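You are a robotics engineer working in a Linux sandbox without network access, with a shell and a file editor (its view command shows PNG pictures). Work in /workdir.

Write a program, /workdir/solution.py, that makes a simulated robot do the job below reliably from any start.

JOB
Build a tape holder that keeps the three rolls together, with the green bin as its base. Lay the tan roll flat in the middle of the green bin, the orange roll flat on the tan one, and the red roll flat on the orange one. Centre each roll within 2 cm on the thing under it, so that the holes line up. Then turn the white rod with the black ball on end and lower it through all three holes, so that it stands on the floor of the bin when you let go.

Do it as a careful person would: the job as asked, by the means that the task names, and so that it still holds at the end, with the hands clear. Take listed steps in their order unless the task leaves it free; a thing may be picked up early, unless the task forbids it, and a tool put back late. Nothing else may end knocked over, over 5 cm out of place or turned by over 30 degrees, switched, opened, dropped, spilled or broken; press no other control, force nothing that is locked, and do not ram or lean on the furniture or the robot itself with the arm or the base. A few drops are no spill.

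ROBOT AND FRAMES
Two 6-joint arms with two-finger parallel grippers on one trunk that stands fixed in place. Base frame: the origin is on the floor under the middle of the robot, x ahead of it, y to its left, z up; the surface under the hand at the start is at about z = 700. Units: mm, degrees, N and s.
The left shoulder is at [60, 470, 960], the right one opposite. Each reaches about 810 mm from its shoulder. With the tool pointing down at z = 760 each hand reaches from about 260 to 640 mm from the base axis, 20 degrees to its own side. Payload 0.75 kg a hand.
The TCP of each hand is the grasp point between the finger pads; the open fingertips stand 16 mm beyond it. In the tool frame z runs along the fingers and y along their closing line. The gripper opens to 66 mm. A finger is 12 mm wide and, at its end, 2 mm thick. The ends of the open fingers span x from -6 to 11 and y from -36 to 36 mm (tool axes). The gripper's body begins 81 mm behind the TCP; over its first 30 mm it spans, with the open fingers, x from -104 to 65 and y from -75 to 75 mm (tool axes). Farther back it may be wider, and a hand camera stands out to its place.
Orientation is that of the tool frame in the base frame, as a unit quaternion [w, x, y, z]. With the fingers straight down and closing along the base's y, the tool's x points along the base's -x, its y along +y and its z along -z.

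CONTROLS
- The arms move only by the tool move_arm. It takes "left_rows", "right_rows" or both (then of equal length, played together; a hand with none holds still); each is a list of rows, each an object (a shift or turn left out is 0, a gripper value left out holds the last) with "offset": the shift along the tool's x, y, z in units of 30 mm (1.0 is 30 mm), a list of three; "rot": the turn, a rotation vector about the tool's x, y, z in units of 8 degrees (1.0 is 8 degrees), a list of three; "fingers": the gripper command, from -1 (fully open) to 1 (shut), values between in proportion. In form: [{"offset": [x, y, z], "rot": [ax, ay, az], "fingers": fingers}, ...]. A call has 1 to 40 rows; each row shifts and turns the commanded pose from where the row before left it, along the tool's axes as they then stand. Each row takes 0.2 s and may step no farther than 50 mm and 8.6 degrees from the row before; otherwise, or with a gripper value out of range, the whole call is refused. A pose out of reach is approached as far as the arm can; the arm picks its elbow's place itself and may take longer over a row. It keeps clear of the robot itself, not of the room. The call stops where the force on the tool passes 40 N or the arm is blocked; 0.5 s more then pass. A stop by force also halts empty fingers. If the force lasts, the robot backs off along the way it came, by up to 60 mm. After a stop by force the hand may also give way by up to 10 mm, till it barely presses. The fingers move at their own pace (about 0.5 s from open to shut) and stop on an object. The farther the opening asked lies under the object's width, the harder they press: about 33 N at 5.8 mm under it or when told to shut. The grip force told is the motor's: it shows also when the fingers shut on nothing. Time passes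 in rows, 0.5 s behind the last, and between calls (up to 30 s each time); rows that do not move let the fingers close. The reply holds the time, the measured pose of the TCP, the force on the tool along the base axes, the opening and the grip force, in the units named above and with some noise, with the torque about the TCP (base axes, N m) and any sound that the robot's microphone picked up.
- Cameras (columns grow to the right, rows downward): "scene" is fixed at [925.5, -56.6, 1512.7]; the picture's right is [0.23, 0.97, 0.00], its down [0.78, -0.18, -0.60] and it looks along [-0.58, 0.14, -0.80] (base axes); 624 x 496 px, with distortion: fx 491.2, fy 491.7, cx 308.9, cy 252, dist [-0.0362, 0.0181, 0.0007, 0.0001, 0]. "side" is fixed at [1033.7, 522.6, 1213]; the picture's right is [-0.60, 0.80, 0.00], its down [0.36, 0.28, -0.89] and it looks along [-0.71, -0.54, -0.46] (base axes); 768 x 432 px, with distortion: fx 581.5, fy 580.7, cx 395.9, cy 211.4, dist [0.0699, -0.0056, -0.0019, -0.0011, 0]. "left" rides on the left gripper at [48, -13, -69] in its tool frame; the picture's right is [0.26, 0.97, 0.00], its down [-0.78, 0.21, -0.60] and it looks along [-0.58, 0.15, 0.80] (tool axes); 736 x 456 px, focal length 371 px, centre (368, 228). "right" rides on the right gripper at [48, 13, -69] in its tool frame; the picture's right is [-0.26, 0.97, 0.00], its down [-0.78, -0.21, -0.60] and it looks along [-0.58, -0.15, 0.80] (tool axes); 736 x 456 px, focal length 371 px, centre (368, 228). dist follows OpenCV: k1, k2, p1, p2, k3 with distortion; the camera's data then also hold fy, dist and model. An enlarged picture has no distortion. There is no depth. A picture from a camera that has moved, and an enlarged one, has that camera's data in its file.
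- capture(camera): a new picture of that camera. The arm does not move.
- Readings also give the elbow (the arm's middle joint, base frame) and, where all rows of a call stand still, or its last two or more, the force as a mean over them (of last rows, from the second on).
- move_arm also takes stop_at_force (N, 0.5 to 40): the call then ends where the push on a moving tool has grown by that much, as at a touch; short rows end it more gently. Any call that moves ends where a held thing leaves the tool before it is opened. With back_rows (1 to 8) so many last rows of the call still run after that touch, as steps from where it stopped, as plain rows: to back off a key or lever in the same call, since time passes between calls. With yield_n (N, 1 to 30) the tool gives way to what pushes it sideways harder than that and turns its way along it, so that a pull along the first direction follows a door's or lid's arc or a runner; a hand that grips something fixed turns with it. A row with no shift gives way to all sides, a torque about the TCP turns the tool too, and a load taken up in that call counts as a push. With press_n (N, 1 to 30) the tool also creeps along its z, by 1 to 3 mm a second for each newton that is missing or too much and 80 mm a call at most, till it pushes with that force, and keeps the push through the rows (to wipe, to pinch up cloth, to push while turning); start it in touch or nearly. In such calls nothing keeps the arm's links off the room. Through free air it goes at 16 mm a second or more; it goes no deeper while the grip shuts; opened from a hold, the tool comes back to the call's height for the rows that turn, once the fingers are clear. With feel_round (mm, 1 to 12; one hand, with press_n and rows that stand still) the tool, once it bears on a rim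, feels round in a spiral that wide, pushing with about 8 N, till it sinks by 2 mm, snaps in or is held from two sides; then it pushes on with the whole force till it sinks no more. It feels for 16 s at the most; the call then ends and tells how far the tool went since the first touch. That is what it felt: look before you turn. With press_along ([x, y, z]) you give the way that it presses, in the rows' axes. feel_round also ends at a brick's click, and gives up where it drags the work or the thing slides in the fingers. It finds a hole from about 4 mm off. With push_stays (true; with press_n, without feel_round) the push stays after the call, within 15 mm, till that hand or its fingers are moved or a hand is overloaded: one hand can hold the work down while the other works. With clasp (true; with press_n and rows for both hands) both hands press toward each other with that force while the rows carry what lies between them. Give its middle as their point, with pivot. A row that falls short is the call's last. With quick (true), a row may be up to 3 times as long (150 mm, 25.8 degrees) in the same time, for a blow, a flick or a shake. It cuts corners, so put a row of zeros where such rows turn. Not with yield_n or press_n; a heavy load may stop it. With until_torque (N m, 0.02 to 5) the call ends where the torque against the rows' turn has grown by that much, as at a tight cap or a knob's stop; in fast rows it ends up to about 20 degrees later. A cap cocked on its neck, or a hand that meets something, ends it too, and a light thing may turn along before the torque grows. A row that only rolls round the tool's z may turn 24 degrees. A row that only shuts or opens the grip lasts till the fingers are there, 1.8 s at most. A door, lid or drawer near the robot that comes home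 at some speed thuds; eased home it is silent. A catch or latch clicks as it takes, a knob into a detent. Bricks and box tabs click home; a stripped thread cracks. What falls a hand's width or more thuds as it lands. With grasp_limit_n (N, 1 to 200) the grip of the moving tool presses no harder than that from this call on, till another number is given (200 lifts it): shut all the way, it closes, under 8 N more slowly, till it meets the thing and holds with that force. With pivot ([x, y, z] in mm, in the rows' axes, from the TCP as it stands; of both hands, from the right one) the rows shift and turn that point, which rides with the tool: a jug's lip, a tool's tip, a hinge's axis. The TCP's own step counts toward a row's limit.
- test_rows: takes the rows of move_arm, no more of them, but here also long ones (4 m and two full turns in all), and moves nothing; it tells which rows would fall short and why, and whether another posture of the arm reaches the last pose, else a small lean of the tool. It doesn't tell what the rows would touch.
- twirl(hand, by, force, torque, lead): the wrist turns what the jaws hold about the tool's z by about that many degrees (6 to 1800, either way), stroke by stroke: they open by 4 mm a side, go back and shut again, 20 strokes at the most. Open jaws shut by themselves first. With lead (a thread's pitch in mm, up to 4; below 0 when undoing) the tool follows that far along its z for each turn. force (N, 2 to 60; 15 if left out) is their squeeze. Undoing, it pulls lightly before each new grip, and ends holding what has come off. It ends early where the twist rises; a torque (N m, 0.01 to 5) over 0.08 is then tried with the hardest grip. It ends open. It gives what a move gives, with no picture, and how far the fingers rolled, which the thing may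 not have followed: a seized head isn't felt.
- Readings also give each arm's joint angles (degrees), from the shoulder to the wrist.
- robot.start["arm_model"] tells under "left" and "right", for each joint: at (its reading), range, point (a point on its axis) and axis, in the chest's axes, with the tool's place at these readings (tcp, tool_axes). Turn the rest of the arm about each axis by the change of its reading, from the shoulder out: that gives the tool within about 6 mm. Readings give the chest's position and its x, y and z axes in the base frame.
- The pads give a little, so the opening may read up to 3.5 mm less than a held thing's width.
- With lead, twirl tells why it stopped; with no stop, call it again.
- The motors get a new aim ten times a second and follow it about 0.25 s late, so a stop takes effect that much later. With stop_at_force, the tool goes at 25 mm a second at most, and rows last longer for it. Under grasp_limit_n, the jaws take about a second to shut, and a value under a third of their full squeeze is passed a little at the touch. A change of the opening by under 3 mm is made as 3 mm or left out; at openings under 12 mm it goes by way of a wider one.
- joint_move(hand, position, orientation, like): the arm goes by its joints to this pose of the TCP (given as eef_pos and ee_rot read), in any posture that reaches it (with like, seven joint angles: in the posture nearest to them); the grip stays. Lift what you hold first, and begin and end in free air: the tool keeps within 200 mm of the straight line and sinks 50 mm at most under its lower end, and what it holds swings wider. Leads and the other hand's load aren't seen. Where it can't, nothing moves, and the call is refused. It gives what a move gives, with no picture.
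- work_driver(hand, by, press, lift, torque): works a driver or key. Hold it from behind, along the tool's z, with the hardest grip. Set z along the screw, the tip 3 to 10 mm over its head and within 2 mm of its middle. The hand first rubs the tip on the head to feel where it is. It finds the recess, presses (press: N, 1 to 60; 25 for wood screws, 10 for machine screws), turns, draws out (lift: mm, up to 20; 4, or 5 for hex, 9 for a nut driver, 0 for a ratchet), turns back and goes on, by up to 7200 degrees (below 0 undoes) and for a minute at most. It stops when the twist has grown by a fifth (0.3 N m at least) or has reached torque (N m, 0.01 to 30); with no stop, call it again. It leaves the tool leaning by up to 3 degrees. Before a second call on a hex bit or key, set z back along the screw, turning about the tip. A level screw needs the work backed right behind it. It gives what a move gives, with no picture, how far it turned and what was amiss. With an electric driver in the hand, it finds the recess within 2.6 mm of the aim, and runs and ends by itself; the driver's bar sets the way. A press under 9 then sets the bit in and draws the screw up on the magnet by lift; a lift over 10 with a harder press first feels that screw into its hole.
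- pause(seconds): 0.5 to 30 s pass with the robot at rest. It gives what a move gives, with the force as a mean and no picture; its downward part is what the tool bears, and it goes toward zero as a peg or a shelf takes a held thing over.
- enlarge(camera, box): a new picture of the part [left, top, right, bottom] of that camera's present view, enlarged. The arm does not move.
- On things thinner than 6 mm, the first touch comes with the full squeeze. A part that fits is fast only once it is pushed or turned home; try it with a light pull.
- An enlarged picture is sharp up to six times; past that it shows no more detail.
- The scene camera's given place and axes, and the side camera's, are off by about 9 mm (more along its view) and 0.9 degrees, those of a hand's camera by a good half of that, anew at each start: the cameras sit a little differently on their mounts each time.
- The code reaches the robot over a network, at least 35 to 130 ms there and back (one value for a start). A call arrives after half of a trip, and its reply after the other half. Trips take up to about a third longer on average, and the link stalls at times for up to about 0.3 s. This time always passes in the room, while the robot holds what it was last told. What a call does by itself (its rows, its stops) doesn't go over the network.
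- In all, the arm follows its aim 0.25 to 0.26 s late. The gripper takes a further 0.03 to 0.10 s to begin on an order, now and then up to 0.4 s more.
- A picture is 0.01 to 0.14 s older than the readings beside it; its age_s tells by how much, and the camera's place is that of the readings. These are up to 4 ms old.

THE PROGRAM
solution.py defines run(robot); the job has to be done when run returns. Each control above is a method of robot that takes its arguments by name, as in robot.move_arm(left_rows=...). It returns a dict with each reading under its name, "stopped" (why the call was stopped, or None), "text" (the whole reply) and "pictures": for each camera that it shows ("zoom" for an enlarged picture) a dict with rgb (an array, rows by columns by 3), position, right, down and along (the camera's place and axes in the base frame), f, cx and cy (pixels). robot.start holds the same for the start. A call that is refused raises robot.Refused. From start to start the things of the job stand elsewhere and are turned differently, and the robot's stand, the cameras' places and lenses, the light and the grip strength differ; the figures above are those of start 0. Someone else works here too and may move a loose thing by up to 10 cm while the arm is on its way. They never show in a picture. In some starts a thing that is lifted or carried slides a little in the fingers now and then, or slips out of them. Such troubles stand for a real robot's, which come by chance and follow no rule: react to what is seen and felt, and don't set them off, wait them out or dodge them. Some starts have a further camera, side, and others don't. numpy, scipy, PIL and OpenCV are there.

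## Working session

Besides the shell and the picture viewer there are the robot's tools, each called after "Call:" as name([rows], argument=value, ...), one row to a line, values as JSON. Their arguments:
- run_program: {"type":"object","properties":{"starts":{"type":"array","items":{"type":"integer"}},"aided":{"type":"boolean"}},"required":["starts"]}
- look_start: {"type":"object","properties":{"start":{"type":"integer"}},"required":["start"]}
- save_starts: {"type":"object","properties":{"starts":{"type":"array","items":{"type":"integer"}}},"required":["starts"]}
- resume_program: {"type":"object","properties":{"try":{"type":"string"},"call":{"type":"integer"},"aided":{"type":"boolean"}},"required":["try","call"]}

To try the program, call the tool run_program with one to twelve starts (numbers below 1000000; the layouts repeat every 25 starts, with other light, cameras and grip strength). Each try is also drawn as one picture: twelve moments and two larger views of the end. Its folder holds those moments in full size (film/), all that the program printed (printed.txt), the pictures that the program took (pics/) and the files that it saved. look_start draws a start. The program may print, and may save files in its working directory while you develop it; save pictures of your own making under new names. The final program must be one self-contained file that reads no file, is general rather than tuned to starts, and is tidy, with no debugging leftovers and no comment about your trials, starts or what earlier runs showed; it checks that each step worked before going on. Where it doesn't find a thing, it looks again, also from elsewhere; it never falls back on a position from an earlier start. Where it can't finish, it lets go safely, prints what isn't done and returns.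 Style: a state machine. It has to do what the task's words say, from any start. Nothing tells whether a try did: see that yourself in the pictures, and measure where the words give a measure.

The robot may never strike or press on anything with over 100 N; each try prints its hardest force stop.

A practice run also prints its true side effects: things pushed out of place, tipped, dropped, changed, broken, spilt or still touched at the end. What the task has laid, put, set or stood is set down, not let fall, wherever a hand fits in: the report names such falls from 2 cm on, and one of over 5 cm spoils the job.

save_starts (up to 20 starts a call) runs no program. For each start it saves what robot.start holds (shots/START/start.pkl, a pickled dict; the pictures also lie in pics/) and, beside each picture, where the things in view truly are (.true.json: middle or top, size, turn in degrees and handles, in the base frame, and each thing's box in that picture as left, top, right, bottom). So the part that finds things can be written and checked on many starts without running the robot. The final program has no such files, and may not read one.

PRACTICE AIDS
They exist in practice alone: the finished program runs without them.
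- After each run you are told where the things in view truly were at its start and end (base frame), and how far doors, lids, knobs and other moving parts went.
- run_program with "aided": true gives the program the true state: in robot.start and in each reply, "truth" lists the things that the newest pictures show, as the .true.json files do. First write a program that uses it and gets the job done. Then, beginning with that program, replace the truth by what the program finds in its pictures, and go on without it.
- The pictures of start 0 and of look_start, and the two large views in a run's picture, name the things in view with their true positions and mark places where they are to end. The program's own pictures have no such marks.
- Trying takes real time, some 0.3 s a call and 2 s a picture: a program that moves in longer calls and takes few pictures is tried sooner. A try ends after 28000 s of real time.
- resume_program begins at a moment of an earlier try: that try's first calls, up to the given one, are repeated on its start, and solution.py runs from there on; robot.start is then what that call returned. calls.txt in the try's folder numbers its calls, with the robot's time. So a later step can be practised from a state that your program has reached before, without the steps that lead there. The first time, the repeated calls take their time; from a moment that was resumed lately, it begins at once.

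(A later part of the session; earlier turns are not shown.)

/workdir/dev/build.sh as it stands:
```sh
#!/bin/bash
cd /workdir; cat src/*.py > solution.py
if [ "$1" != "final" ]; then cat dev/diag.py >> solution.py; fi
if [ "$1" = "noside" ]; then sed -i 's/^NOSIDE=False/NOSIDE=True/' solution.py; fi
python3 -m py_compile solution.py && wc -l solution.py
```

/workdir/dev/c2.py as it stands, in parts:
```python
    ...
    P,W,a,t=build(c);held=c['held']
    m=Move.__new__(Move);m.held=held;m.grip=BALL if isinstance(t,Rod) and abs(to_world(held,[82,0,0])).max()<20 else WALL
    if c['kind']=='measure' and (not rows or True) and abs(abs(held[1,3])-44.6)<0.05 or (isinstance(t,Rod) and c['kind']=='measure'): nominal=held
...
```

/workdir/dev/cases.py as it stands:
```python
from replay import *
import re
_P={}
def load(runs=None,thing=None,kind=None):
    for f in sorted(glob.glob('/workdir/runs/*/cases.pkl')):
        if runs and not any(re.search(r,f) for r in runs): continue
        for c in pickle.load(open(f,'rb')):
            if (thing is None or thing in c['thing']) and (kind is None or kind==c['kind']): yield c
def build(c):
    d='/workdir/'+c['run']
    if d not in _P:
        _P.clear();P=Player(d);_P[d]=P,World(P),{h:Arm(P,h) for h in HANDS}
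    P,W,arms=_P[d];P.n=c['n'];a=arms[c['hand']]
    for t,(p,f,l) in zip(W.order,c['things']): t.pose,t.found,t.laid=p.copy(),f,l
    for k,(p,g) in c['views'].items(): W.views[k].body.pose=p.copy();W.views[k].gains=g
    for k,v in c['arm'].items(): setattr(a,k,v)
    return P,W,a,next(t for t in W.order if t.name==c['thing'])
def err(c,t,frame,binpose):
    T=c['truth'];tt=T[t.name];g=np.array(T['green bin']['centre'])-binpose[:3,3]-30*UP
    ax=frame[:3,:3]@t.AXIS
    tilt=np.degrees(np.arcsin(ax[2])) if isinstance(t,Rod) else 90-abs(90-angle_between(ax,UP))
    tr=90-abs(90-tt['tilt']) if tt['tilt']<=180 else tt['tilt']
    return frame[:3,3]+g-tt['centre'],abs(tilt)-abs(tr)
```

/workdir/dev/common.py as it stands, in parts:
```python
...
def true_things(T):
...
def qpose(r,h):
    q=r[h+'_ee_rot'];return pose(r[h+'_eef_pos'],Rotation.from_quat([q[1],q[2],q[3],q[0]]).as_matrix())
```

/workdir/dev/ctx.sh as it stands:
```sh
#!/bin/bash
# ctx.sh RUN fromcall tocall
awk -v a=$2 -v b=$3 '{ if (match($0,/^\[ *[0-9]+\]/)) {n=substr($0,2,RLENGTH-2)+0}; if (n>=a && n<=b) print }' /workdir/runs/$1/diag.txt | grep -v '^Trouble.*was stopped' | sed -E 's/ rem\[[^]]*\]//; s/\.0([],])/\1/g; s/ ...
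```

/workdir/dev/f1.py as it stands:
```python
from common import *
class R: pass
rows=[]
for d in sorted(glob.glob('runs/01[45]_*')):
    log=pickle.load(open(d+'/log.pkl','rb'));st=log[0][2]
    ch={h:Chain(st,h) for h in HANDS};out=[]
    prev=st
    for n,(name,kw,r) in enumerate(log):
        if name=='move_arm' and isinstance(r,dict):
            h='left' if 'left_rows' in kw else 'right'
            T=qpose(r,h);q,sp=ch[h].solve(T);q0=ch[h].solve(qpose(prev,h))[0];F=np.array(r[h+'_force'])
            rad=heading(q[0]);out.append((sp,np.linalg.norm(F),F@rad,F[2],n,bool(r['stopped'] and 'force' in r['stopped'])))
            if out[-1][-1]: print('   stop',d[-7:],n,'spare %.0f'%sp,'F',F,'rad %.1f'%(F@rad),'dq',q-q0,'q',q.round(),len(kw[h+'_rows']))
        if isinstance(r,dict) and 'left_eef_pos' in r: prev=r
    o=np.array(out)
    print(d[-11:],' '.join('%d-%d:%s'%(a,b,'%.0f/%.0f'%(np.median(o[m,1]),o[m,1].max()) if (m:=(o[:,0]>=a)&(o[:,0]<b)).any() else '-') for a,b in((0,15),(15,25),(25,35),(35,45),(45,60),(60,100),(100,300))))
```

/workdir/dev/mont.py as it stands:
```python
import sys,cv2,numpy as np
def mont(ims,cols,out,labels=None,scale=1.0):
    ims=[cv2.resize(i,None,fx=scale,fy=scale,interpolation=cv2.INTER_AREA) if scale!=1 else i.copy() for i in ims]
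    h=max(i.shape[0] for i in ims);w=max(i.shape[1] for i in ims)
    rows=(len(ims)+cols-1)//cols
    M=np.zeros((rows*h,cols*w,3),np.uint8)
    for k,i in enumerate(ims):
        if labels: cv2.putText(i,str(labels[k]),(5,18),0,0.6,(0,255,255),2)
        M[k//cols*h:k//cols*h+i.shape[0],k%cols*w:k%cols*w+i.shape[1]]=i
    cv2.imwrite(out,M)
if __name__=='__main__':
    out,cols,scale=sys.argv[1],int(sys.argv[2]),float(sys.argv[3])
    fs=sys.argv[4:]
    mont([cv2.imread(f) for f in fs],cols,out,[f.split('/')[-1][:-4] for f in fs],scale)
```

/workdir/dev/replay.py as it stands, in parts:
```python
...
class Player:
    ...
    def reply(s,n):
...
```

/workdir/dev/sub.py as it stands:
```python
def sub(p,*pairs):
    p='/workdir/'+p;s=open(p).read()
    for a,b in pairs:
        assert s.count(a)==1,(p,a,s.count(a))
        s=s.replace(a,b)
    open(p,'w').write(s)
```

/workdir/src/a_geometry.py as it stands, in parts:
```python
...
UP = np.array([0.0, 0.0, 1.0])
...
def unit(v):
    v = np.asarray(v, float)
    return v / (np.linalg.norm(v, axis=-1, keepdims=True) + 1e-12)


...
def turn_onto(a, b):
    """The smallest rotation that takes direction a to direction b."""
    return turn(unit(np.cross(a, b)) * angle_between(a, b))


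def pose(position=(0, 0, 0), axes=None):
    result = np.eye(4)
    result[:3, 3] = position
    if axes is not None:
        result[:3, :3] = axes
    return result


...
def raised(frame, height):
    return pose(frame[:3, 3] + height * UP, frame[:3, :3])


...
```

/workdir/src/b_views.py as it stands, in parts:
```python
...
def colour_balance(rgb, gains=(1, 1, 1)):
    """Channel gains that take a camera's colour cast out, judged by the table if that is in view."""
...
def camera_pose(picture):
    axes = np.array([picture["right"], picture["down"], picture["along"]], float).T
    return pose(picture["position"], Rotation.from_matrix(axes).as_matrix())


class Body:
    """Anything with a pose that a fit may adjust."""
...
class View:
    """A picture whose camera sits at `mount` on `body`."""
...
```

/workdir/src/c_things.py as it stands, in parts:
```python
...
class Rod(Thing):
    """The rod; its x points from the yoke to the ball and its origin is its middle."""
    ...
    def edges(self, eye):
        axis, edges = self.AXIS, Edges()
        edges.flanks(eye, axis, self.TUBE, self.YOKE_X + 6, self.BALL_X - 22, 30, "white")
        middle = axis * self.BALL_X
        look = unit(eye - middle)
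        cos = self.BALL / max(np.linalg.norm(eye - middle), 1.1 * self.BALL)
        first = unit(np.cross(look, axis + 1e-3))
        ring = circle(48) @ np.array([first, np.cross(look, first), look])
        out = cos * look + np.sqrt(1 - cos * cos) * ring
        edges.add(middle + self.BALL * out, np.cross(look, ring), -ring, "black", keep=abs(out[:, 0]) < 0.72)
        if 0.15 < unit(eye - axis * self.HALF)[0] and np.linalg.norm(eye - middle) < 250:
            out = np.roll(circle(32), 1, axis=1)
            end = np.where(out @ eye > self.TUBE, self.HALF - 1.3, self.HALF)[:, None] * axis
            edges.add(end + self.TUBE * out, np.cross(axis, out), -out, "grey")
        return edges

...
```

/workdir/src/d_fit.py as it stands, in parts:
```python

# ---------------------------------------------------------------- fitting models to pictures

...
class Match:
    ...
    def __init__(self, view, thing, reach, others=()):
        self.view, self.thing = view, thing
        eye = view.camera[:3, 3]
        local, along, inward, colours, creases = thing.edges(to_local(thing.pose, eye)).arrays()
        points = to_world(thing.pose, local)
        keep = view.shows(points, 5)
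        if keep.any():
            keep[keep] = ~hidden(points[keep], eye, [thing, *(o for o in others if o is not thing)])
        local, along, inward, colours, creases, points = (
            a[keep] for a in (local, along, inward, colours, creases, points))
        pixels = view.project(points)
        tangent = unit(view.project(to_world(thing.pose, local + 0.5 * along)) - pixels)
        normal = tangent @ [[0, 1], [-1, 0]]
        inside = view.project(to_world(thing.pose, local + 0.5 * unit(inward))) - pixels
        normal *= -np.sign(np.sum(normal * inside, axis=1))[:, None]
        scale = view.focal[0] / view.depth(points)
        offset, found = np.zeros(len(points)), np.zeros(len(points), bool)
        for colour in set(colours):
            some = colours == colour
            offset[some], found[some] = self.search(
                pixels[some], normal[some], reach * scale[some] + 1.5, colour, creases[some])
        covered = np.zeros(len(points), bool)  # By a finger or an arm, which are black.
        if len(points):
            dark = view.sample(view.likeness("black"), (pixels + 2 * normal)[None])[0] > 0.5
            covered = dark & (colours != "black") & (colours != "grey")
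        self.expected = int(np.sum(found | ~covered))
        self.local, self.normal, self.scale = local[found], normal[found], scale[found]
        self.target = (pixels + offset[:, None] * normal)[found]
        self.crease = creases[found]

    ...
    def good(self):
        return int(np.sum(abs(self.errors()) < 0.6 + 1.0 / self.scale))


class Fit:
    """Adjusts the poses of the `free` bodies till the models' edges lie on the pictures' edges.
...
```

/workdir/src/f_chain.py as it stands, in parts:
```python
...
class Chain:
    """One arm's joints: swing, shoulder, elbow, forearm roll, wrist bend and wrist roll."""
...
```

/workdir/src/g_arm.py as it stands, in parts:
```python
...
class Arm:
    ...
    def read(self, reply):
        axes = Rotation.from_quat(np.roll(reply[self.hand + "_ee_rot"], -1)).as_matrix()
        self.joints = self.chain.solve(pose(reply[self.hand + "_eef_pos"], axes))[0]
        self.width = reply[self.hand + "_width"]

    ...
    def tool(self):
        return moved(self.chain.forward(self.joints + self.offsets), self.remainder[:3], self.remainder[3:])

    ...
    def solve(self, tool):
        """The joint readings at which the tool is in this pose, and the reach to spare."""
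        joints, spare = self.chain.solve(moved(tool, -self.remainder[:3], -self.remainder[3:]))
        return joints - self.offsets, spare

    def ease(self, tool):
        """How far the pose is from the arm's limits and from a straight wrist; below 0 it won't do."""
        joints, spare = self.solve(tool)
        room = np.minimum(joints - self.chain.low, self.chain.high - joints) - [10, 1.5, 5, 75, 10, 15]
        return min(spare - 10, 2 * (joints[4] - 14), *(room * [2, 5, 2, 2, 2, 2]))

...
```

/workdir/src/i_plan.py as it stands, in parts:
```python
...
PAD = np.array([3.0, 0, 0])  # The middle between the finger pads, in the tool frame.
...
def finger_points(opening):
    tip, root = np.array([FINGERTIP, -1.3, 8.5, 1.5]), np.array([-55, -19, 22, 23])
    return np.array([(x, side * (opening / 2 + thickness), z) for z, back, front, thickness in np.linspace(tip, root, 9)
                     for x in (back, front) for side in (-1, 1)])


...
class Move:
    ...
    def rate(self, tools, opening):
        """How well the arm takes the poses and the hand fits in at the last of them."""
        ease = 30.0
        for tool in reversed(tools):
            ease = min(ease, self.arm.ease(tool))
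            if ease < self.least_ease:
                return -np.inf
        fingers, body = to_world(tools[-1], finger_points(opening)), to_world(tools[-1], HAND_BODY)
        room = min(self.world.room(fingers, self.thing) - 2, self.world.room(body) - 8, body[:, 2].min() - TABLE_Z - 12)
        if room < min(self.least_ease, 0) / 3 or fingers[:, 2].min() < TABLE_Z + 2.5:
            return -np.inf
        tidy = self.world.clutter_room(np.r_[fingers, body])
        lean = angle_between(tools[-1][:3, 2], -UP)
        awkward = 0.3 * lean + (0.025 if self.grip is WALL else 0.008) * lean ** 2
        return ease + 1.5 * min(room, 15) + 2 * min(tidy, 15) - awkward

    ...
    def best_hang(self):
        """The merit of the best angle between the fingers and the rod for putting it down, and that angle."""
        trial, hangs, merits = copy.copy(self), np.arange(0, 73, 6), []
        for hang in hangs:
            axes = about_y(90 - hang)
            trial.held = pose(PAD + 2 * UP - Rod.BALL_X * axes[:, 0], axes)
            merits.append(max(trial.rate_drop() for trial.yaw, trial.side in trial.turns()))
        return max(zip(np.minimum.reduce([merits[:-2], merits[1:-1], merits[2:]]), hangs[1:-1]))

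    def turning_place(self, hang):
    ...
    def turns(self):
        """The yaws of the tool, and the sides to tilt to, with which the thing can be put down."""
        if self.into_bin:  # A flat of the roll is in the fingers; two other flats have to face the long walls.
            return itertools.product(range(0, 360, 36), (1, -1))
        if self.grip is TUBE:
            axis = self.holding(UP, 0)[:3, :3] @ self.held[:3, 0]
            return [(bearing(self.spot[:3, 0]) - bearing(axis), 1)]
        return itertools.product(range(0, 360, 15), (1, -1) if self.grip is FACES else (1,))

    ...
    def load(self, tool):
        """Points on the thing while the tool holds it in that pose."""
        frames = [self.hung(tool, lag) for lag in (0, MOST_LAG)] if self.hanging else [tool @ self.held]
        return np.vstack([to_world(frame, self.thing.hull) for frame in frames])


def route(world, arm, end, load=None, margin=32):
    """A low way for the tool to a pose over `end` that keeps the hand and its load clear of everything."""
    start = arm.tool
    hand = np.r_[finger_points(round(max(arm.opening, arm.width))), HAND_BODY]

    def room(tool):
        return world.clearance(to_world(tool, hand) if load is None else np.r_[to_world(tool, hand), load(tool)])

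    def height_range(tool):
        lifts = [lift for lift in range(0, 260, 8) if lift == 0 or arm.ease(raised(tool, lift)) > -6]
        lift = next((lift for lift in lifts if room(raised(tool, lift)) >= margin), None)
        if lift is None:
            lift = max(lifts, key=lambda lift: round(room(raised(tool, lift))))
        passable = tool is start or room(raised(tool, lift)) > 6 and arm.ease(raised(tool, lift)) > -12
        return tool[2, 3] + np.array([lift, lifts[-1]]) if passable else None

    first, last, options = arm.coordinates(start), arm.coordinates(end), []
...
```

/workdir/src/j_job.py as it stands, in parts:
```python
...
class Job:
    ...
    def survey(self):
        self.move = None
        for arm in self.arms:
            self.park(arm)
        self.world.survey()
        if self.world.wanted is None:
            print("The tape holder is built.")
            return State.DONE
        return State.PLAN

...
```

```bash
cd /workdir && dev/ctx.sh 016_start20 160 215 | cut -c1-200; dev/ctx.sh 016_start22 169 232 | cut -c1-200
```

```text
[160] survey ->PLAN gauge[1.3 0.6] tan[2 1.2 0.3] orange[1.6 -1.1 0.3] red[1.4 0.2 0.3] rod[0.1 1 0] holder 4
[160] plan ->APPROACH rod left pick[566 146 0 -0]
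[166] approach->GRASP w55.8 tool[605.2 324.4 767.9] off[1.3 0.5 -2.7 -2.2 3.9 1.5] true[533 297 721] tilt0 est-true[0.3 1.4 0] tilt0.0
[169] grasp ->LIFT w37.8 tool[610.4 326.7 722.6] true[534 297 721] tilt0 est-true[-0.7 1.5 0] tilt0.0
[170] lift ->UPEND w37.5 tool[530.2 296.7 908.7] true[530 296 823] tilt90 est-true[3.3 2.5 -102] tilt0.0 hang10 ball[3 -0 2]
[174] upend ->CARRY w37.0 tool[522.2 300 922.8] true[517 297 838] tilt86 est-true[-3.6 -1.1 1.8] tilt84.5 at[492 150 -1 -5] hang1 ball[-1.2 1.9 1.5]
[177] carry ->ALIGN w36.0 tool[323.4 100.2 1068.2] true[332 105 985] tilt90 est-true[180.6 191 -145.2] tilt84.5 at[455 140 0 1] hang1 ball[-1.2 1.9 1.5]
[184] align ->LOWER w36.0 tool[323.5 102.2 1051.7] true[324 100 972] tilt89 est-true[-0.5 0.5 -2.2] tilt89.6 inbin[2.3 1.6 242] ph17.0 hang-1 ball[1 1.7 -0]
[192] lower ->RELEASE w36.0 tool[321 101.4 887] true[323 99 806] tilt90 est-true[2.3 1 -0.7] tilt87.4 inbin[3.5 2.4 76] ph-4.0 hang-3 ball[1.1 1.6 -0.1]
[197] release ->SURVEY w54.0 tool[321.7 104.4 941.6] true[322 99 806] tilt90 est-true[1.1 -0.1 -1.8] tilt88.4 inbin[4.5 2.3 76] ph-14.0
[206] survey ->PLAN gauge[1.1 1.3] tan[2.1 0.8 0.3] orange[1.3 0.2 0.3] red[1 0.7 0.3] rod MISSING holder 4
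[206] plan ->SEARCH 
[210] search ->PLAN 
[210] plan ->TROUBLE 
Trouble in PLAN: no hand can get at the rod
[210] recover ->SURVEY 
[215] survey ->PLAN gauge[1.5 1.3] tan[2.6 0.4 0.3] orange[1.3 0.3 0.3] red[1 0.8 0.3] rod MISSING holder 4
[215] plan ->SEARCH 
[169] survey ->PLAN gauge[5.6 0.5] tan[-0.3 -0.6 0.3] orange[2.7 2.4 0.3] red[-1.2 -1.2 0.3] rod[0.5 -1.3 0] holder 4
[169] plan ->APPROACH rod left pick[586 -116 -0 20]
[175] approach->GRASP w55.7 tool[514.2 106.9 762.3] off[-2 -1.3 2.4 4.3 -1.7 -0.4] true[532 169 721] tilt0 est-true[0.5 0.1 0] tilt0.0
[179] grasp ->LIFT w38.8 tool[512.2 93.8 721.1] true[531 169 721] tilt0 est-true[1.6 0.1 0] tilt0.0
[180] lift ->UPEND w38.2 tool[532.1 171 907.6] true[527 172 828] tilt90 est-true[5.6 -2.9 -107] tilt0.0 hang31 ball[3 -0 2]
[188] upend ->CARRY w37.8 tool[521.9 179.8 920.7] true[533 147 847] tilt106 est-true[0.9 9.7 -4.4] tilt71.6 at[541 -149 0 43] hang25 ball[-0.1 0.4 -0.1]
[191] carry ->ALIGN w37.8 tool[402.4 4.1 1071.6] true[400 13 989] tilt86 est-true[134.1 143 -146.4] tilt71.6 at[575 -145 0 25] hang25 ball[-0.1 0.4 -0.1]
 stopped in row 3 (left hand): the force on the tool passed its limit at 40 N 
[195] align ->TROUBLE w37.8 tool[401.8 6.1 1060.4] true[400 11 981] tilt86 est-true[-0.9 2.3 5.8] tilt85.7 inbin[-0 -9 251] ph-18.0 hang26 ball[-0.2 0.3 -0.1]
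[196] recover ->UPEND w37.8 tool[401.5 6.3 1051.2] true[399 12 972] tilt86 est-true[0.1 1.3 14.8] tilt85.7 hang26 ball[-0.2 0.3 -0.1]
 stopped in row 6 (left hand): the force on the tool passed its limit at 40 N 
[198] upend ->TROUBLE w38.2 tool[407.3 16.1 1074.7] true[405 20 995] tilt87 est-true[-5.9 -6.7 -8.2] tilt85.7 at[568 -145 -3 23] hang26 ball[-0.2 0.3 -0.1]
[199] recover ->UPEND w37.8 tool[407.7 14.5 1072.7] true[406 19 993] tilt87 est-true[-6.9 -5.7 -6.2] tilt85.7 hang26 ball[-0.2 0.3 -0.1]
 stopped in row 5 (left hand): the force on the tool passed its limit at 40 N 
[201] upend ->TROUBLE w38.2 tool[412.3 20.1 1062.5] true[410 23 984] tilt87 est-true[-10.9 -9.7 2.8] tilt85.7 at[568 -145 -3 23] hang26 ball[-0.2 0.3 -0.1]
[203] recover ->SET_ASIDE w37.8 tool[412.3 20.3 1062.6] true[410 24 984] tilt87 est-true[-0.9 -5.2 -2.7] tilt87.7 hang22 ball[0.7 0.2 -0.4]
[203] set_aside->CARRY w37.8 tool[412.3 20.3 1062.6] true[410 24 984] tilt87 est-true[-0.9 -5.2 -2.7] tilt87.7 hang22 ball[0.7 0.2 -0.4]
[206] carry ->ALIGN w37.8 tool[392.7 117.3 1035.3] true[395 117 960] tilt87 est-true[14 -98.6 21.3] tilt87.7 at[481 -152 -1 22] hang22 ball[0.7 0.2 -0.4]
[213] align ->LOWER w37.8 tool[395.7 117.5 920.3] true[393 116 838] tilt90 est-true[1.8 0.5 0.4] tilt89.2 inbin[7 -114 108] ph15.0 hang25 ball[-0.1 0.4 -0.1]
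[222] lower ->RELEASE w37.8 tool[393.9 118.6 884.8] true[391 118 800] tilt90 est-true[5.7 3.7 2.9] tilt87.2 inbin[9 -116 70] ph4.0 hang27 ball[-0.2 -0.1 -0]
[227] release ->SURVEY w55.8 tool[388.5 143 930.2] true[391 118 800] tilt90 est-true[2.4 1.5 2.7] tilt89.7 inbin[9 -116 70] ph4.0
[232] survey ->PLAN gauge[5.2 -0.4] tan[-0.6 0.1 0.3] orange[-0 0.6 0.3] red[-1.2 -0.2 0.3] rod[2.1 0.9 1.7] holder 4
[232] plan ->APPROACH rod left pick[483 -22 0 -0]
```

View /workdir/runs/016_start20/film.png

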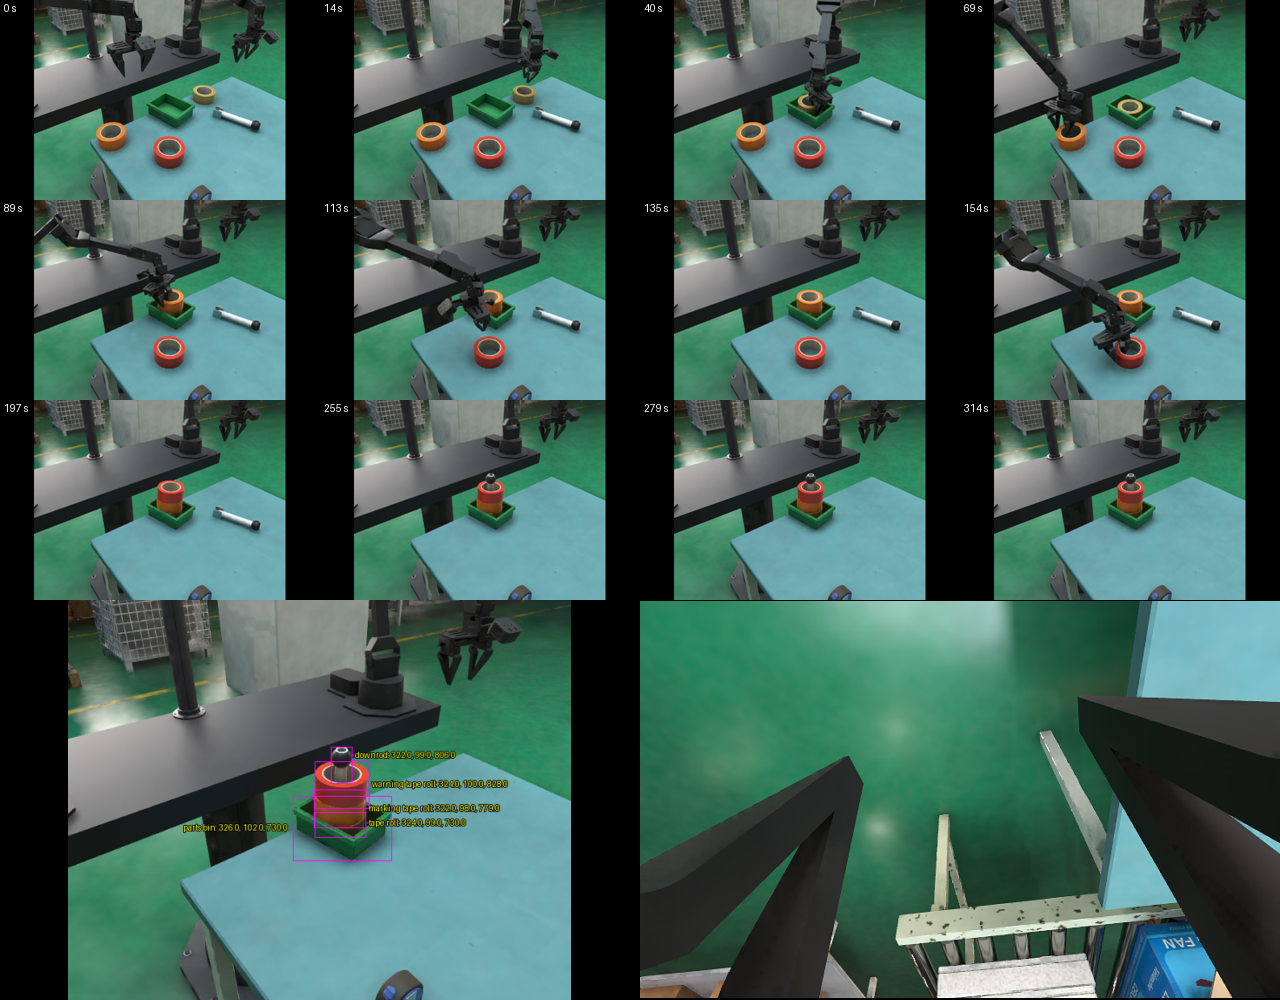

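```bash
cd /workdir && sed -i "s/runs\/01\[45\]_\*/runs\/'+sys.argv[1]+'/" dev/f1.py && python3 dev/f1.py '016_*' | grep -v 'start19 [0-9]* spare' | cut -c1-200; python3 - <<'EOF'
import sys;sys.path.insert(0,'/workdir/dev')
from common import *
log=pickle.load(open('/workdir/runs/016_start22/log.pkl','rb'));ch=Chain(log[0][2],'left')
for n in range(186,212):
    name,kw,r=log[n]
    if name=='move_arm':
        q,sp=ch.solve(qpose(r,'left'));rows=kw['left_rows']
        print(n,len(rows),'spare %.0f'%sp,q.round(1),r['left_force'],r['left_moment'],bool(r['stopped']),[round(float(np.linalg.norm(x.get('offset',0))*30)) for x in rows[:7]])
EOF
```

```text
016_start15 0-15:- 15-25:29/29 25-35:23/34 35-45:27/35 45-60:27/29 60-100:14/27 100-300:12/25
016_start16 0-15:- 15-25:16/34 25-35:30/32 35-45:24/30 45-60:21/30 60-100:23/26 100-300:13/22
016_start17 0-15:- 15-25:- 25-35:9/9 35-45:20/28 45-60:18/26 60-100:9/24 100-300:13/20
016_start18 0-15:- 15-25:- 25-35:20/30 35-45:17/28 45-60:13/30 60-100:15/22 100-300:12/21
016_start19 0-15:- 15-25:- 25-35:22/35 35-45:24/35 45-60:26/33 60-100:19/33 100-300:14/33
016_start20 0-15:- 15-25:8/25 25-35:28/28 35-45:17/26 45-60:20/28 60-100:22/23 100-300:11/20
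016_start21 0-15:- 15-25:- 25-35:25/33 35-45:9/26 45-60:18/25 60-100:20/25 100-300:14/22
   stop start22 195 spare 14 F [-19.   20.7 -12.4] rad -28.1 dq [ 0.01 -0.8   3.16 -0.4  -2.42  1.27] q [ -47.   38.   36.  -20.   90. -141.] 6
   stop start22 198 spare 13 F [-22.7  23.6 -16.4] rad -32.7 dq [ 1.29 -1.03 -2.51 -0.72  2.16 -0.84] q [ -45.   37.   35.  -21.   91. -141.] 24
   stop start22 201 spare 19 F [-21.7  21.2 -15. ] rad -30.3 dq [ 0.94 -1.8   5.65 -0.7  -3.78  1.11] q [ -45.   35.   40.  -21.   88. -141.] 23
016_start22 0-15:37/38 15-25:28/35 25-35:21/32 35-45:30/32 45-60:17/31 60-100:11/27 100-300:15/25
016_start23 0-15:33/33 15-25:34/34 25-35:19/28 35-45:23/29 45-60:15/28 60-100:18/26 100-300:14/22
016_start24 0-15:31/31 15-25:18/31 25-35:- 35-45:25/33 45-60:23/28 60-100:20/26 100-300:14/24
186 7 spare 146 [ -21.3   24.7   92.4  -51.3   39.8 -107.1] [20.5, -7.5, -5.3] [0.05, 0.28, -0.37] False [1, 1, 1, 1, 1, 1, 0]
188 1 spare 146 [ -21.4   24.6   92.5  -51.2   39.6 -107.4] [19.4, -8.4, -5.7] [0.09, 0.25, -0.32] False [0]
189 20 spare 11 [ -46.7   38.3   32.7  -19.6   92.2 -141.9] [-23.1, 25.1, -17.3] [-0.4, -0.19, 0.06] False [22, 18, 18, 0, 21, 22, 22]
195 6 spare 14 [ -46.7   37.5   35.8  -20.    89.8 -140.7] [-19.0, 20.7, -12.4] [-0.29, -0.15, 0.08] True [9, 9, 3, 3, 8, 0]
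196 1 spare 16 [ -46.7   37.6   37.5  -20.1   88.9 -140.5] [14.1, -15.6, 8.5] [0.28, 0.33, -0.11] False [0]
197 1 spare 16 [ -46.8   37.6   37.5  -19.8   89.  -140.5] [-1.1, 2.7, -4.0] [-0.2, -0.06, 0.02] False [0]
198 24 spare 13 [ -45.5   36.5   35.   -20.5   91.1 -141.4] [-22.7, 23.6, -16.4] [-0.34, -0.16, 0.06] True [10, 10, 0, 15, 15, 8, 8]
199 1 spare 13 [ -45.6   36.9   34.7  -20.2   91.  -141.5] [10.5, -8.4, 8.5] [0.27, 0.33, -0.16] False [0]
200 1 spare 12 [ -45.7   37.    34.1  -20.    91.6 -141.8] [-23.3, 24.3, -17.3] [-0.39, -0.16, 0.04] False [0]
201 23 spare 19 [ -44.8   35.2   39.7  -20.7   87.8 -140.7] [-21.7, 21.2, -15.0] [-0.35, -0.24, 0.12] True [0, 0, 13, 13, 17, 17, 17]
202 1 spare 18 [ -44.8   35.3   39.6  -20.5   88.  -141. ] [-22.4, 22.4, -14.9] [-0.36, -0.22, 0.05] False [0]
204 14 spare 110 [ -40.1   11.9   81.2  -17.7   67.4 -142.6] [16.7, -15.1, 5.0] [0.32, 0.27, -0.14] False [12, 0, 12, 12, 10, 10, 12]
210 15 spare 177 [ -39.2   15.5  101.2  -25.9   42.7 -131. ] [2.7, -1.3, 5.8] [0.22, 0.3, -0.18] False [9, 9, 9, 9, 9, 16, 19]
```

```bash
cd /workdir/dev && python3 - <<'EOF'
from sub import sub
sub('src/i_plan.py',
('''        if self.into_bin:  # A flat of the roll is in the fingers; two other flats have to face the long walls.
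            return itertools.product(range(0, 360, 36), (1, -1))
''','''        if self.into_bin:  # Two flats have to face the long walls, and the one in the fingers a short wall.
            return itertools.product((72, 108, 252, 288), (1, -1))
'''),
('''    return np.array([(x, side * (opening / 2 + thickness), z) for z, back, front, thickness in np.linspace(tip, root, 9)
                     for x in (back, front) for side in (-1, 1)])
''','''    return np.array([(x, side * (opening / 2 + y), z) for z, back, front, thickness in np.linspace(tip, root, 9)
                     for x, y in ((back, thickness), (front, thickness), (PAD[0], 0)) for side in (-1, 1)])
'''),
('if room < min(self.least_ease, 0) / 3 or','if room < min(self.least_ease, 0) / 6 or'),
('''        trial, hangs, merits = copy.copy(self), np.arange(0, 73, 6), []
''','''        trial, hangs, merits = copy.copy(self), np.arange(-6, 73, 6), []
'''),
('''        return max(zip(np.minimum.reduce([merits[:-2], merits[1:-1], merits[2:]]), hangs[1:-1]))
''','''        return max((min(merits[i - 2:i + 2]), hangs[i]) for i in range(2, len(hangs) - 1))
'''),
('''def route(world, arm, end, load=None, margin=32):''','''def route(world, arm, end, load=None):'''),
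('''        lifts = [lift for lift in range(0, 260, 8) if lift == 0 or arm.ease(raised(tool, lift)) > -6]
        lift = next((lift for lift in lifts if room(raised(tool, lift)) >= margin), None)
        if lift is None:
            lift = max(lifts, key=lambda lift: round(room(raised(tool, lift))))
        passable = tool is start or room(raised(tool, lift)) > 6 and arm.ease(raised(tool, lift)) > -12
        return tool[2, 3] + np.array([lift, lifts[-1]]) if passable else None
''','''        """The lowest and the highest good height over that pose. A stretched arm makes do with less room."""
        column = [raised(tool, lift) for lift in range(0, 260, 8)]
        column = [tool for tool in column if arm.ease(tool) > -10]
        for tools, enough, least in (([t for t in column if arm.solve(t)[1] > 22], 32, 14), (column, 14, 6)):
            low = next((tool for tool in tools if room(tool) >= enough), None)
            if low is None and tools:
                low = max(tools, key=lambda tool: round(room(tool)))
            if tools and room(low) > least:
                return low[2, 3], tools[-1][2, 3]
        return (tool[2, 3], tool[2, 3] + 30) if tool is start else None
'''))
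EOF
cat > r4.py <<'EOF'
"""final check of the rod, with the rod where it truly is, and the same before it was put in"""
from cases import *
for d in sorted(glob.glob('/workdir/runs/01[456]_*')):
    P=Player(d)
    if 'The tape holder is built' not in open(d+'/diag.txt').read() and 'start20' not in d: continue
    sv=[int(l[1:4]) for l in open(d+'/diag.txt') if 'survey' in l[:14] and ('holder 5' in l or 'holder 4' in l)]
    out=d[-11:]
    for n in (sv[0],sv[-1]):
        k=n
        while P.log[k][0]!='enlarge': k-=1
        ks=[k-1,k] if P.log[k-1][0]=='enlarge' else [k]
        T={}
        for j in range(len(P.log)):
            if isinstance(P.log[j][2],dict):
                for t in P.log[j][2].get('truth') or []: T[t['name']]=t
        th=true_things(T.values());rod=th['rod'];rod.pose=pose(rod.position,turn_onto(Rod.AXIS,UP))
        vs=[]
        for j in ks:
            pic=P.reply(j)['pictures']['zoom'];cam=P.log[j][1]['camera']
            vs.append(View(pic,Body(camera_pose(pic)),colour_balance(P.start['pictures'][cam]['rgb'])))
        stack=[th[x] for x in('bin','tan','orange','red')]
        Fit(list(itertools.product(vs,stack)),{v.body:[12,12,12,.05,.05,.05] for v in vs},(25,12,6,3),stack)
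        f=Fit(list(itertools.product(vs,stack+[rod])),{**{v.body:[3,3,3,.05,.05,.05] for v in vs},rod:[2,2,2,1,1,1]},(6,3,1.5),stack+[rod])
        out+=' | '+' '.join(f'{m.good()}/{m.expected}' for m in f.matches if m.thing is rod)
    print(out)
EOF
python3 r4.py | tr '\n' ';' | sed 's/0[0-9]*_start//g; s/1[456]_start//g'; echo; python3 - <<'EOF'
from sub import sub
sub('src/c_things.py',('''        if 0.15 < unit(eye - axis * self.HALF)[0] and np.linalg.norm(eye - middle) < 250:''','''        if unit(eye - axis * self.HALF)[0] > (0.15 if np.linalg.norm(eye - middle) < 250 else 0.4):'''))
sub('src/d_fit.py',('''            covered = dark & (colours != "black") & (colours != "grey")''','''            covered = dark & (colours != "grey")'''))
EOF
python3 r4.py | tr '\n' ';' | sed 's/0[0-9]*_start//g; s/1[456]_start//g'
```

```text
/0 | 4/80 2/46 | 28/56 32/42;/4 | 0/65 3/44 | 36/52 39/39;/5 | 1/51 4/38 | 30/38 20/39;/8 | 1/80 1/40 | 43/56 40/41;11 | 1/74 2/43 | 8/46 8/30;12 | 0/53 3/44 | 30/42 37/44;13 | 2/75 1/44 | 45/62 43/44;14 | 1/83 0/40 | 40/58 38/39;/2 | 1/72 1/38 | 35/56 37/38;/3 | 2/55 2/42 | 35/48 27/42;/6 | 2/66 1/44 | 33/52 34/44;/7 | 2/50 1/43 | 27/34 39/41;/9 | 1/56 3/44 | 43/56 23/44;15 | 1/54 1/46 | 24/52 43/44;16 | 1/70 2/40 | 29/50 9/35;17 | 0/69 1/44 | 30/52 33/35;18 | 2/52 0/40 | 38/52 18/41;19 | 0/62 4/38 | 42/55 31/38;20 | 3/50 7/44 | 21/40 15/38;21 | 1/58 1/43 | 46/55 35/44;22 | 1/55 4/40 | 45/56 19/36;23 | 1/57 1/42 | 37/46 33/41;24 | 2/62 1/42 | 45/54 39/42;
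/0 | 4/111 0/38 | 66/83 33/35;/4 | 3/94 2/44 | 68/78 39/39;/5 | 1/83 4/20 | 64/72 20/27;/8 | 1/112 1/40 | 75/88 40/41;11 | 1/106 2/23 | 8/76 8/11;12 | 0/85 3/38 | 59/67 38/38;13 | 2/92 1/44 | 77/81 43/44;14 | 1/115 0/40 | 73/87 35/36;/2 | 1/104 1/38 | 67/84 37/38;/3 | 2/76 2/29 | 67/69 26/31;/6 | 2/82 1/33 | 68/70 34/34;/7 | 2/82 1/43 | 59/63 39/40;/9 | 1/81 3/22 | 75/81 23/24;15 | 3/74 0/46 | 56/75 43/44;16 | 7/100 3/15 | 61/72 9/12;17 | 4/90 1/44 | 62/69 33/35;18 | 2/71 0/25 | 70/72 20/26;19 | 0/94 4/38 | 77/87 32/37;20 | 3/65 7/31 | 52/54 16/27;21 | 1/90 1/36 | 81/87 35/36;22 | 1/87 4/26 | 75/87 14/23;23 | 1/89 1/36 | 69/78 34/35;24 | 2/94 3/42 | 79/86 40/42;
```

```bash
cd /workdir; cat dev/t11.py | tail -22; export OMP_NUM_THREADS=1; (python3 dev/t11.py $(seq 0 32) > /tmp/p1.txt 2>&1 &); cd dev; sed -i 's/^    m=Move.__new__/    if not isinstance(t,Rod): continue\n    m=Move.__new__/' c2.py;  python3 c2.py 014_ 015_ 2>&1 | grep -v Warn | tail -12; sleep 100; cut -c1-150 /tmp/p1.txt | tail -36
```

```text
from common import *
class Fake:
    def __init__(s,n,side=True):
        s.start=pickle.load(open(f'shots/{n}/start.pkl','rb'));TT=[]
        if not side: s.start['pictures'].pop('side',None)
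        for f in glob.glob(f'shots/{n}/pics/*.true.json'): TT+=json.load(open(f))['things']
        s.T=true_things(TT)
    def capture(s,camera): return s.start
def rigid(A,B):
    a,b=A-A.mean(0),B-B.mean(0);ang=np.arctan2(np.sum(a[:,0]*b[:,1]-a[:,1]*b[:,0]),np.sum(a*b));R=about_z(np.degrees(ang))[:2,:2]
    return B.mean(0)-A.mean(0),np.degrees(ang),b-a@R.T
if __name__=='__main__':
  ims=[]
  for n in range(33):
    for side in (True,False):
        r=Fake(n,side);t0=time.time();W=World(r);W.survey();un=[t for t in W.order if not t.found or t.tilt>0.1]
        ks=[(k,t) for k,t in zip(('bin','tan','orange','red','rod'),W.order) if t.found and k in r.T]
        sh,an,res=rigid(np.array([r.T[k].position[:2] for k,t in ks]),np.array([t.position[:2] for k,t in ks]))
        print(n,side,'unseen',[t.name for t in un],'shift',sh,'%.2f'%an,'res',np.linalg.norm(res,axis=1),'yaw',[round(wrap(bearing(t.pose[:3,0])-r.T[k].t['yaw']-an,180 if k=='bin' else 360),1) for k,t in ks if k in('bin','rod')],'%.1fs'%(time.time()-t0))
        if n<12:
            im=np.dstack([np.clip(W.bare*5,0,255),np.clip(W.bare*5,0,255),255*(W.tidy==0)]).astype(np.uint8);ims.append(im)
  mont(ims,4,'dev/a.png',scale=1)
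015_start10 194 rod  old [ 7.4 15.4 -7.4] -11.0 new [-1.3 -0.7 -4.5] -4.4 held [ -8. -13.  82.] [  5.   8. -56.]
015_start12 157 rod  old [-13.2   4.8   3.6] -1.2 new [-0.1 -0.1  1.8] -3.2 held [-51.  -8.  69.] [ 35.   7. -44.]
015_start12 161 rod  old [-0.6 -0.2  4.2] 0.3 new [-0.5 -0.   3.8] 0.2 held [-51.  -9.  69.] [ 35.   7. -44.]
015_start13 309 rod  old [-0.2  0.8 -1.3] -0.4 new [ 3.4  2.8 -0.2] -3.2 held [-20.   1.  78.] [ 14.  -0. -55.]
015_start14 253 rod  old [-3.5  1.1 -1.6] -0.9 new [-0.6 -0.1 -1.1] -3.1 held [-34. -10.  87.] [ 19.   8. -53.]
015_start2 154 rod  old [ 0.6 -1.3  0.1] -2.8 new [ 1.1 -1.5 -1.3] -4.5 held [-42. -11.  72.] [ 28.   8. -49.]
015_start3 189 rod  old [-1.3 -2.6 -1.9] -3.5 new [-0.7 -1.9 -2. ] -0.6 held [ 1.  1. 83.] [  1.   0. -57.]
015_start3 193 rod  old [-0.8 -2.4 -1.7] 1.0 new [-1.5 -2.9 -2.4] 2.0 held [ 3. -0. 83.] [  0.   1. -57.]
015_start3 201 rod  old [-0.2 -4.9 -0.5] -3.2 new [ 0.3 -0.1 -0.3] -0.9 held [ 2.  1. 82.] [  1.   0. -57.]
015_start7 166 rod  old [-0.7 -1.  -3.7] -1.2 new [-0.8 -0.7 -4.5] -0.2 held [-54.   0.  61.] [ 39.   0. -42.]
roll 0 median|old| [nan nan nan nan] new [nan nan nan nan] rms [nan nan nan nan] [nan nan nan nan]
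rod 52 median|old| [0.56 0.89 1.45 0.57] new [0.46 0.69 0.79 0.66] rms [2.25 2.58 2.1  1.83] [0.98 1.33 1.56 1.48]
15 True unseen [] shift [ 4.63 -5.13] -0.12 res [0.19 0.44 0.41 0.04 0.43] yaw [np.float64(0.1), np.float64(0.1)] 2.3s
15 False unseen [] shift [ 4.23 -3.55] -0.28 res [0.35 0.46 0.7  0.45 0.44] yaw [np.float64(0.0), np.float64(0.2)] 1.2s
16 True unseen [] shift [-9.46 18.27] 0.14 res [0.56 0.49 0.59 0.14 0.89] yaw [np.float64(-0.2), np.float64(0.2)] 2.4s
16 False unseen [] shift [-10.2   18.69] 0.58 res [0.71 2.25 0.69 0.57 2.68] yaw [np.float64(-0.4), np.float64(0.2)] 1.1s
17 True unseen [] shift [11.7  -2.27] 0.14 res [0.53 1.13 0.24 0.67 0.3 ] yaw [np.float64(0.4), np.float64(-0.1)] 2.3s
17 False unseen [] shift [10.95 -2.42] 0.80 res [0.67 0.92 0.7  0.55 0.79] yaw [np.float64(0.4), np.float64(0.1)] 1.1s
18 True unseen [] shift [ 7.68 11.19] -0.27 res [0.72 0.45 0.33 1.02 0.82] yaw [np.float64(0.1), np.float64(0.2)] 2.3s
18 False unseen [] shift [ 7.23 10.84] -0.15 res [0.77 0.4  0.89 1.62 2.47] yaw [np.float64(0.2), np.float64(-0.1)] 1.1s
19 True unseen [] shift [-1.46  9.21] -0.09 res [0.53 0.46 0.21 0.44 0.55] yaw [np.float64(-0.1), np.float64(0.4)] 2.6s
19 False unseen [] shift [-2.01 10.98] -0.14 res [0.69 0.63 0.54 0.42 1.37] yaw [np.float64(-0.3), np.float64(-0.3)] 1.2s
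20 True unseen [] shift [-11.44  -6.55] -0.04 res [0.66 0.18 0.24 0.24 0.45] yaw [np.float64(0.0), np.float64(-0.0)] 2.3s
20 False unseen [] shift [-9.9  -6.04] 0.05 res [0.65 0.45 0.34 0.39 0.57] yaw [np.float64(-0.5), np.float64(-0.1)] 1.1s
21 True unseen [] shift [-15.96  -4.7 ] 0.18 res [0.05 0.53 0.51 0.25 0.31] yaw [np.float64(0.0), np.float64(0.0)] 2.4s
21 False unseen [] shift [-16.37  -5.55] 0.46 res [0.59 0.78 0.64 0.39 1.03] yaw [np.float64(-0.0), np.float64(0.2)] 1.3s
22 True unseen [] shift [-7.15  8.42] -0.53 res [0.77 1.79 0.61 1.02 0.44] yaw [np.float64(-0.2), np.float64(0.4)] 2.5s
22 False unseen [] shift [-7.05  8.34] -0.68 res [0.66 2.8  1.75 1.79 0.64] yaw [np.float64(-0.1), np.float64(0.5)] 1.2s
23 True unseen [] shift [  1.64 -19.1 ] -0.38 res [0.16 0.63 0.3  0.18 0.31] yaw [np.float64(0.2), np.float64(-0.0)] 2.5s
23 False unseen [] shift [  2.15 -18.43] -0.52 res [0.74 0.6  0.19 1.39 0.67] yaw [np.float64(0.1), np.float64(-0.4)] 1.1s
24 True unseen [] shift [-12.94 -13.63] 0.05 res [0.14 0.18 0.58 0.67 1.52] yaw [np.float64(-0.0), np.float64(-0.1)] 2.1s
24 False unseen [] shift [-12.21 -14.53] 0.40 res [0.7  0.69 0.66 0.81 1.32] yaw [np.float64(0.0), np.float64(-0.1)] 1.2s
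25 True unseen [] shift [-5.05 12.91] -0.47 res [0.44 0.48 0.75 0.17 0.37] yaw [np.float64(-0.6), np.float64(-0.1)] 2.1s
25 False unseen [] shift [-5.24 13.11] -0.77 res [0.54 0.63 0.72 0.7  0.12] yaw [np.float64(-0.3), np.float64(-0.1)] 1.2s
26 True unseen [] shift [7.38 1.94] 0.29 res [0.18 0.75 0.21 0.39 0.45] yaw [np.float64(-0.2), np.float64(-0.5)] 2.4s
26 False unseen [] shift [5.45 3.55] 0.41 res [5.61 7.93 7.06 8.01 5.77] yaw [np.float64(-0.5), np.float64(-0.6)] 1.3s
27 True unseen [] shift [-3.48 -0.36] 0.40 res [0.26 0.54 0.64 0.64 1.15] yaw [np.float64(0.5), np.float64(-0.1)] 2.3s
27 False unseen [] shift [-3.31 -1.39] 0.61 res [0.48 0.79 0.32 0.75 1.31] yaw [np.float64(0.5), np.float64(-0.1)] 1.1s
28 True unseen [] shift [ 7.52 -2.42] -0.51 res [0.1  0.78 0.64 0.82 1.03] yaw [np.float64(0.1), np.float64(0.1)] 2.4s
28 False unseen [] shift [ 7.78 -3.52] -0.54 res [0.26 0.91 0.98 1.33 1.74] yaw [np.float64(0.3), np.float64(0.2)] 1.4s
29 True unseen [] shift [-8.81  1.67] -0.11 res [0.24 0.15 0.15 0.14 0.37] yaw [np.float64(-0.5), np.float64(-0.2)] 2.9s
29 False unseen [] shift [-9.06  0.27] 0.32 res [1.5  2.28 0.62 0.5  3.67] yaw [np.float64(-0.8), np.float64(-4.8)] 1.5s
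30 True unseen [] shift [ -8.17 -10.72] -0.03 res [0.38 1.46 0.97 1.36 0.71] yaw [np.float64(0.7), np.float64(-0.4)] 2.4s
30 False unseen [] shift [-6.93 -9.87] -0.00 res [0.59 3.63 2.14 2.79 1.25] yaw [np.float64(0.7), np.float64(-0.3)] 1.5s
31 True unseen [] shift [-11.81  -3.54] 0.11 res [0.37 0.16 0.08 0.23 0.52] yaw [np.float64(-0.2), np.float64(0.8)] 2.4s
31 False unseen [] shift [-11.44  -2.04] 0.19 res [0.71 0.07 0.23 0.85 0.73] yaw [np.float64(-0.0), np.float64(0.5)] 1.1s
32 True unseen [] shift [ 10.93 -11.85] -0.09 res [0.58 0.38 0.21 0.03 0.39] yaw [np.float64(0.2), np.float64(0.7)] 2.5s
32 False unseen [] shift [ 11.44 -10.84] -0.20 res [0.54 0.39 0.29 0.03 0.44] yaw [np.float64(0.2), np.float64(0.4)] 1.1s
```

```bash
cd /workdir; grep -vc 'unseen \[\]' /tmp/p1.txt; wc -l /tmp/p1.txt; dev/build.sh noside
```

```text
0
66 /tmp/p1.txt
1977 solution.py
```

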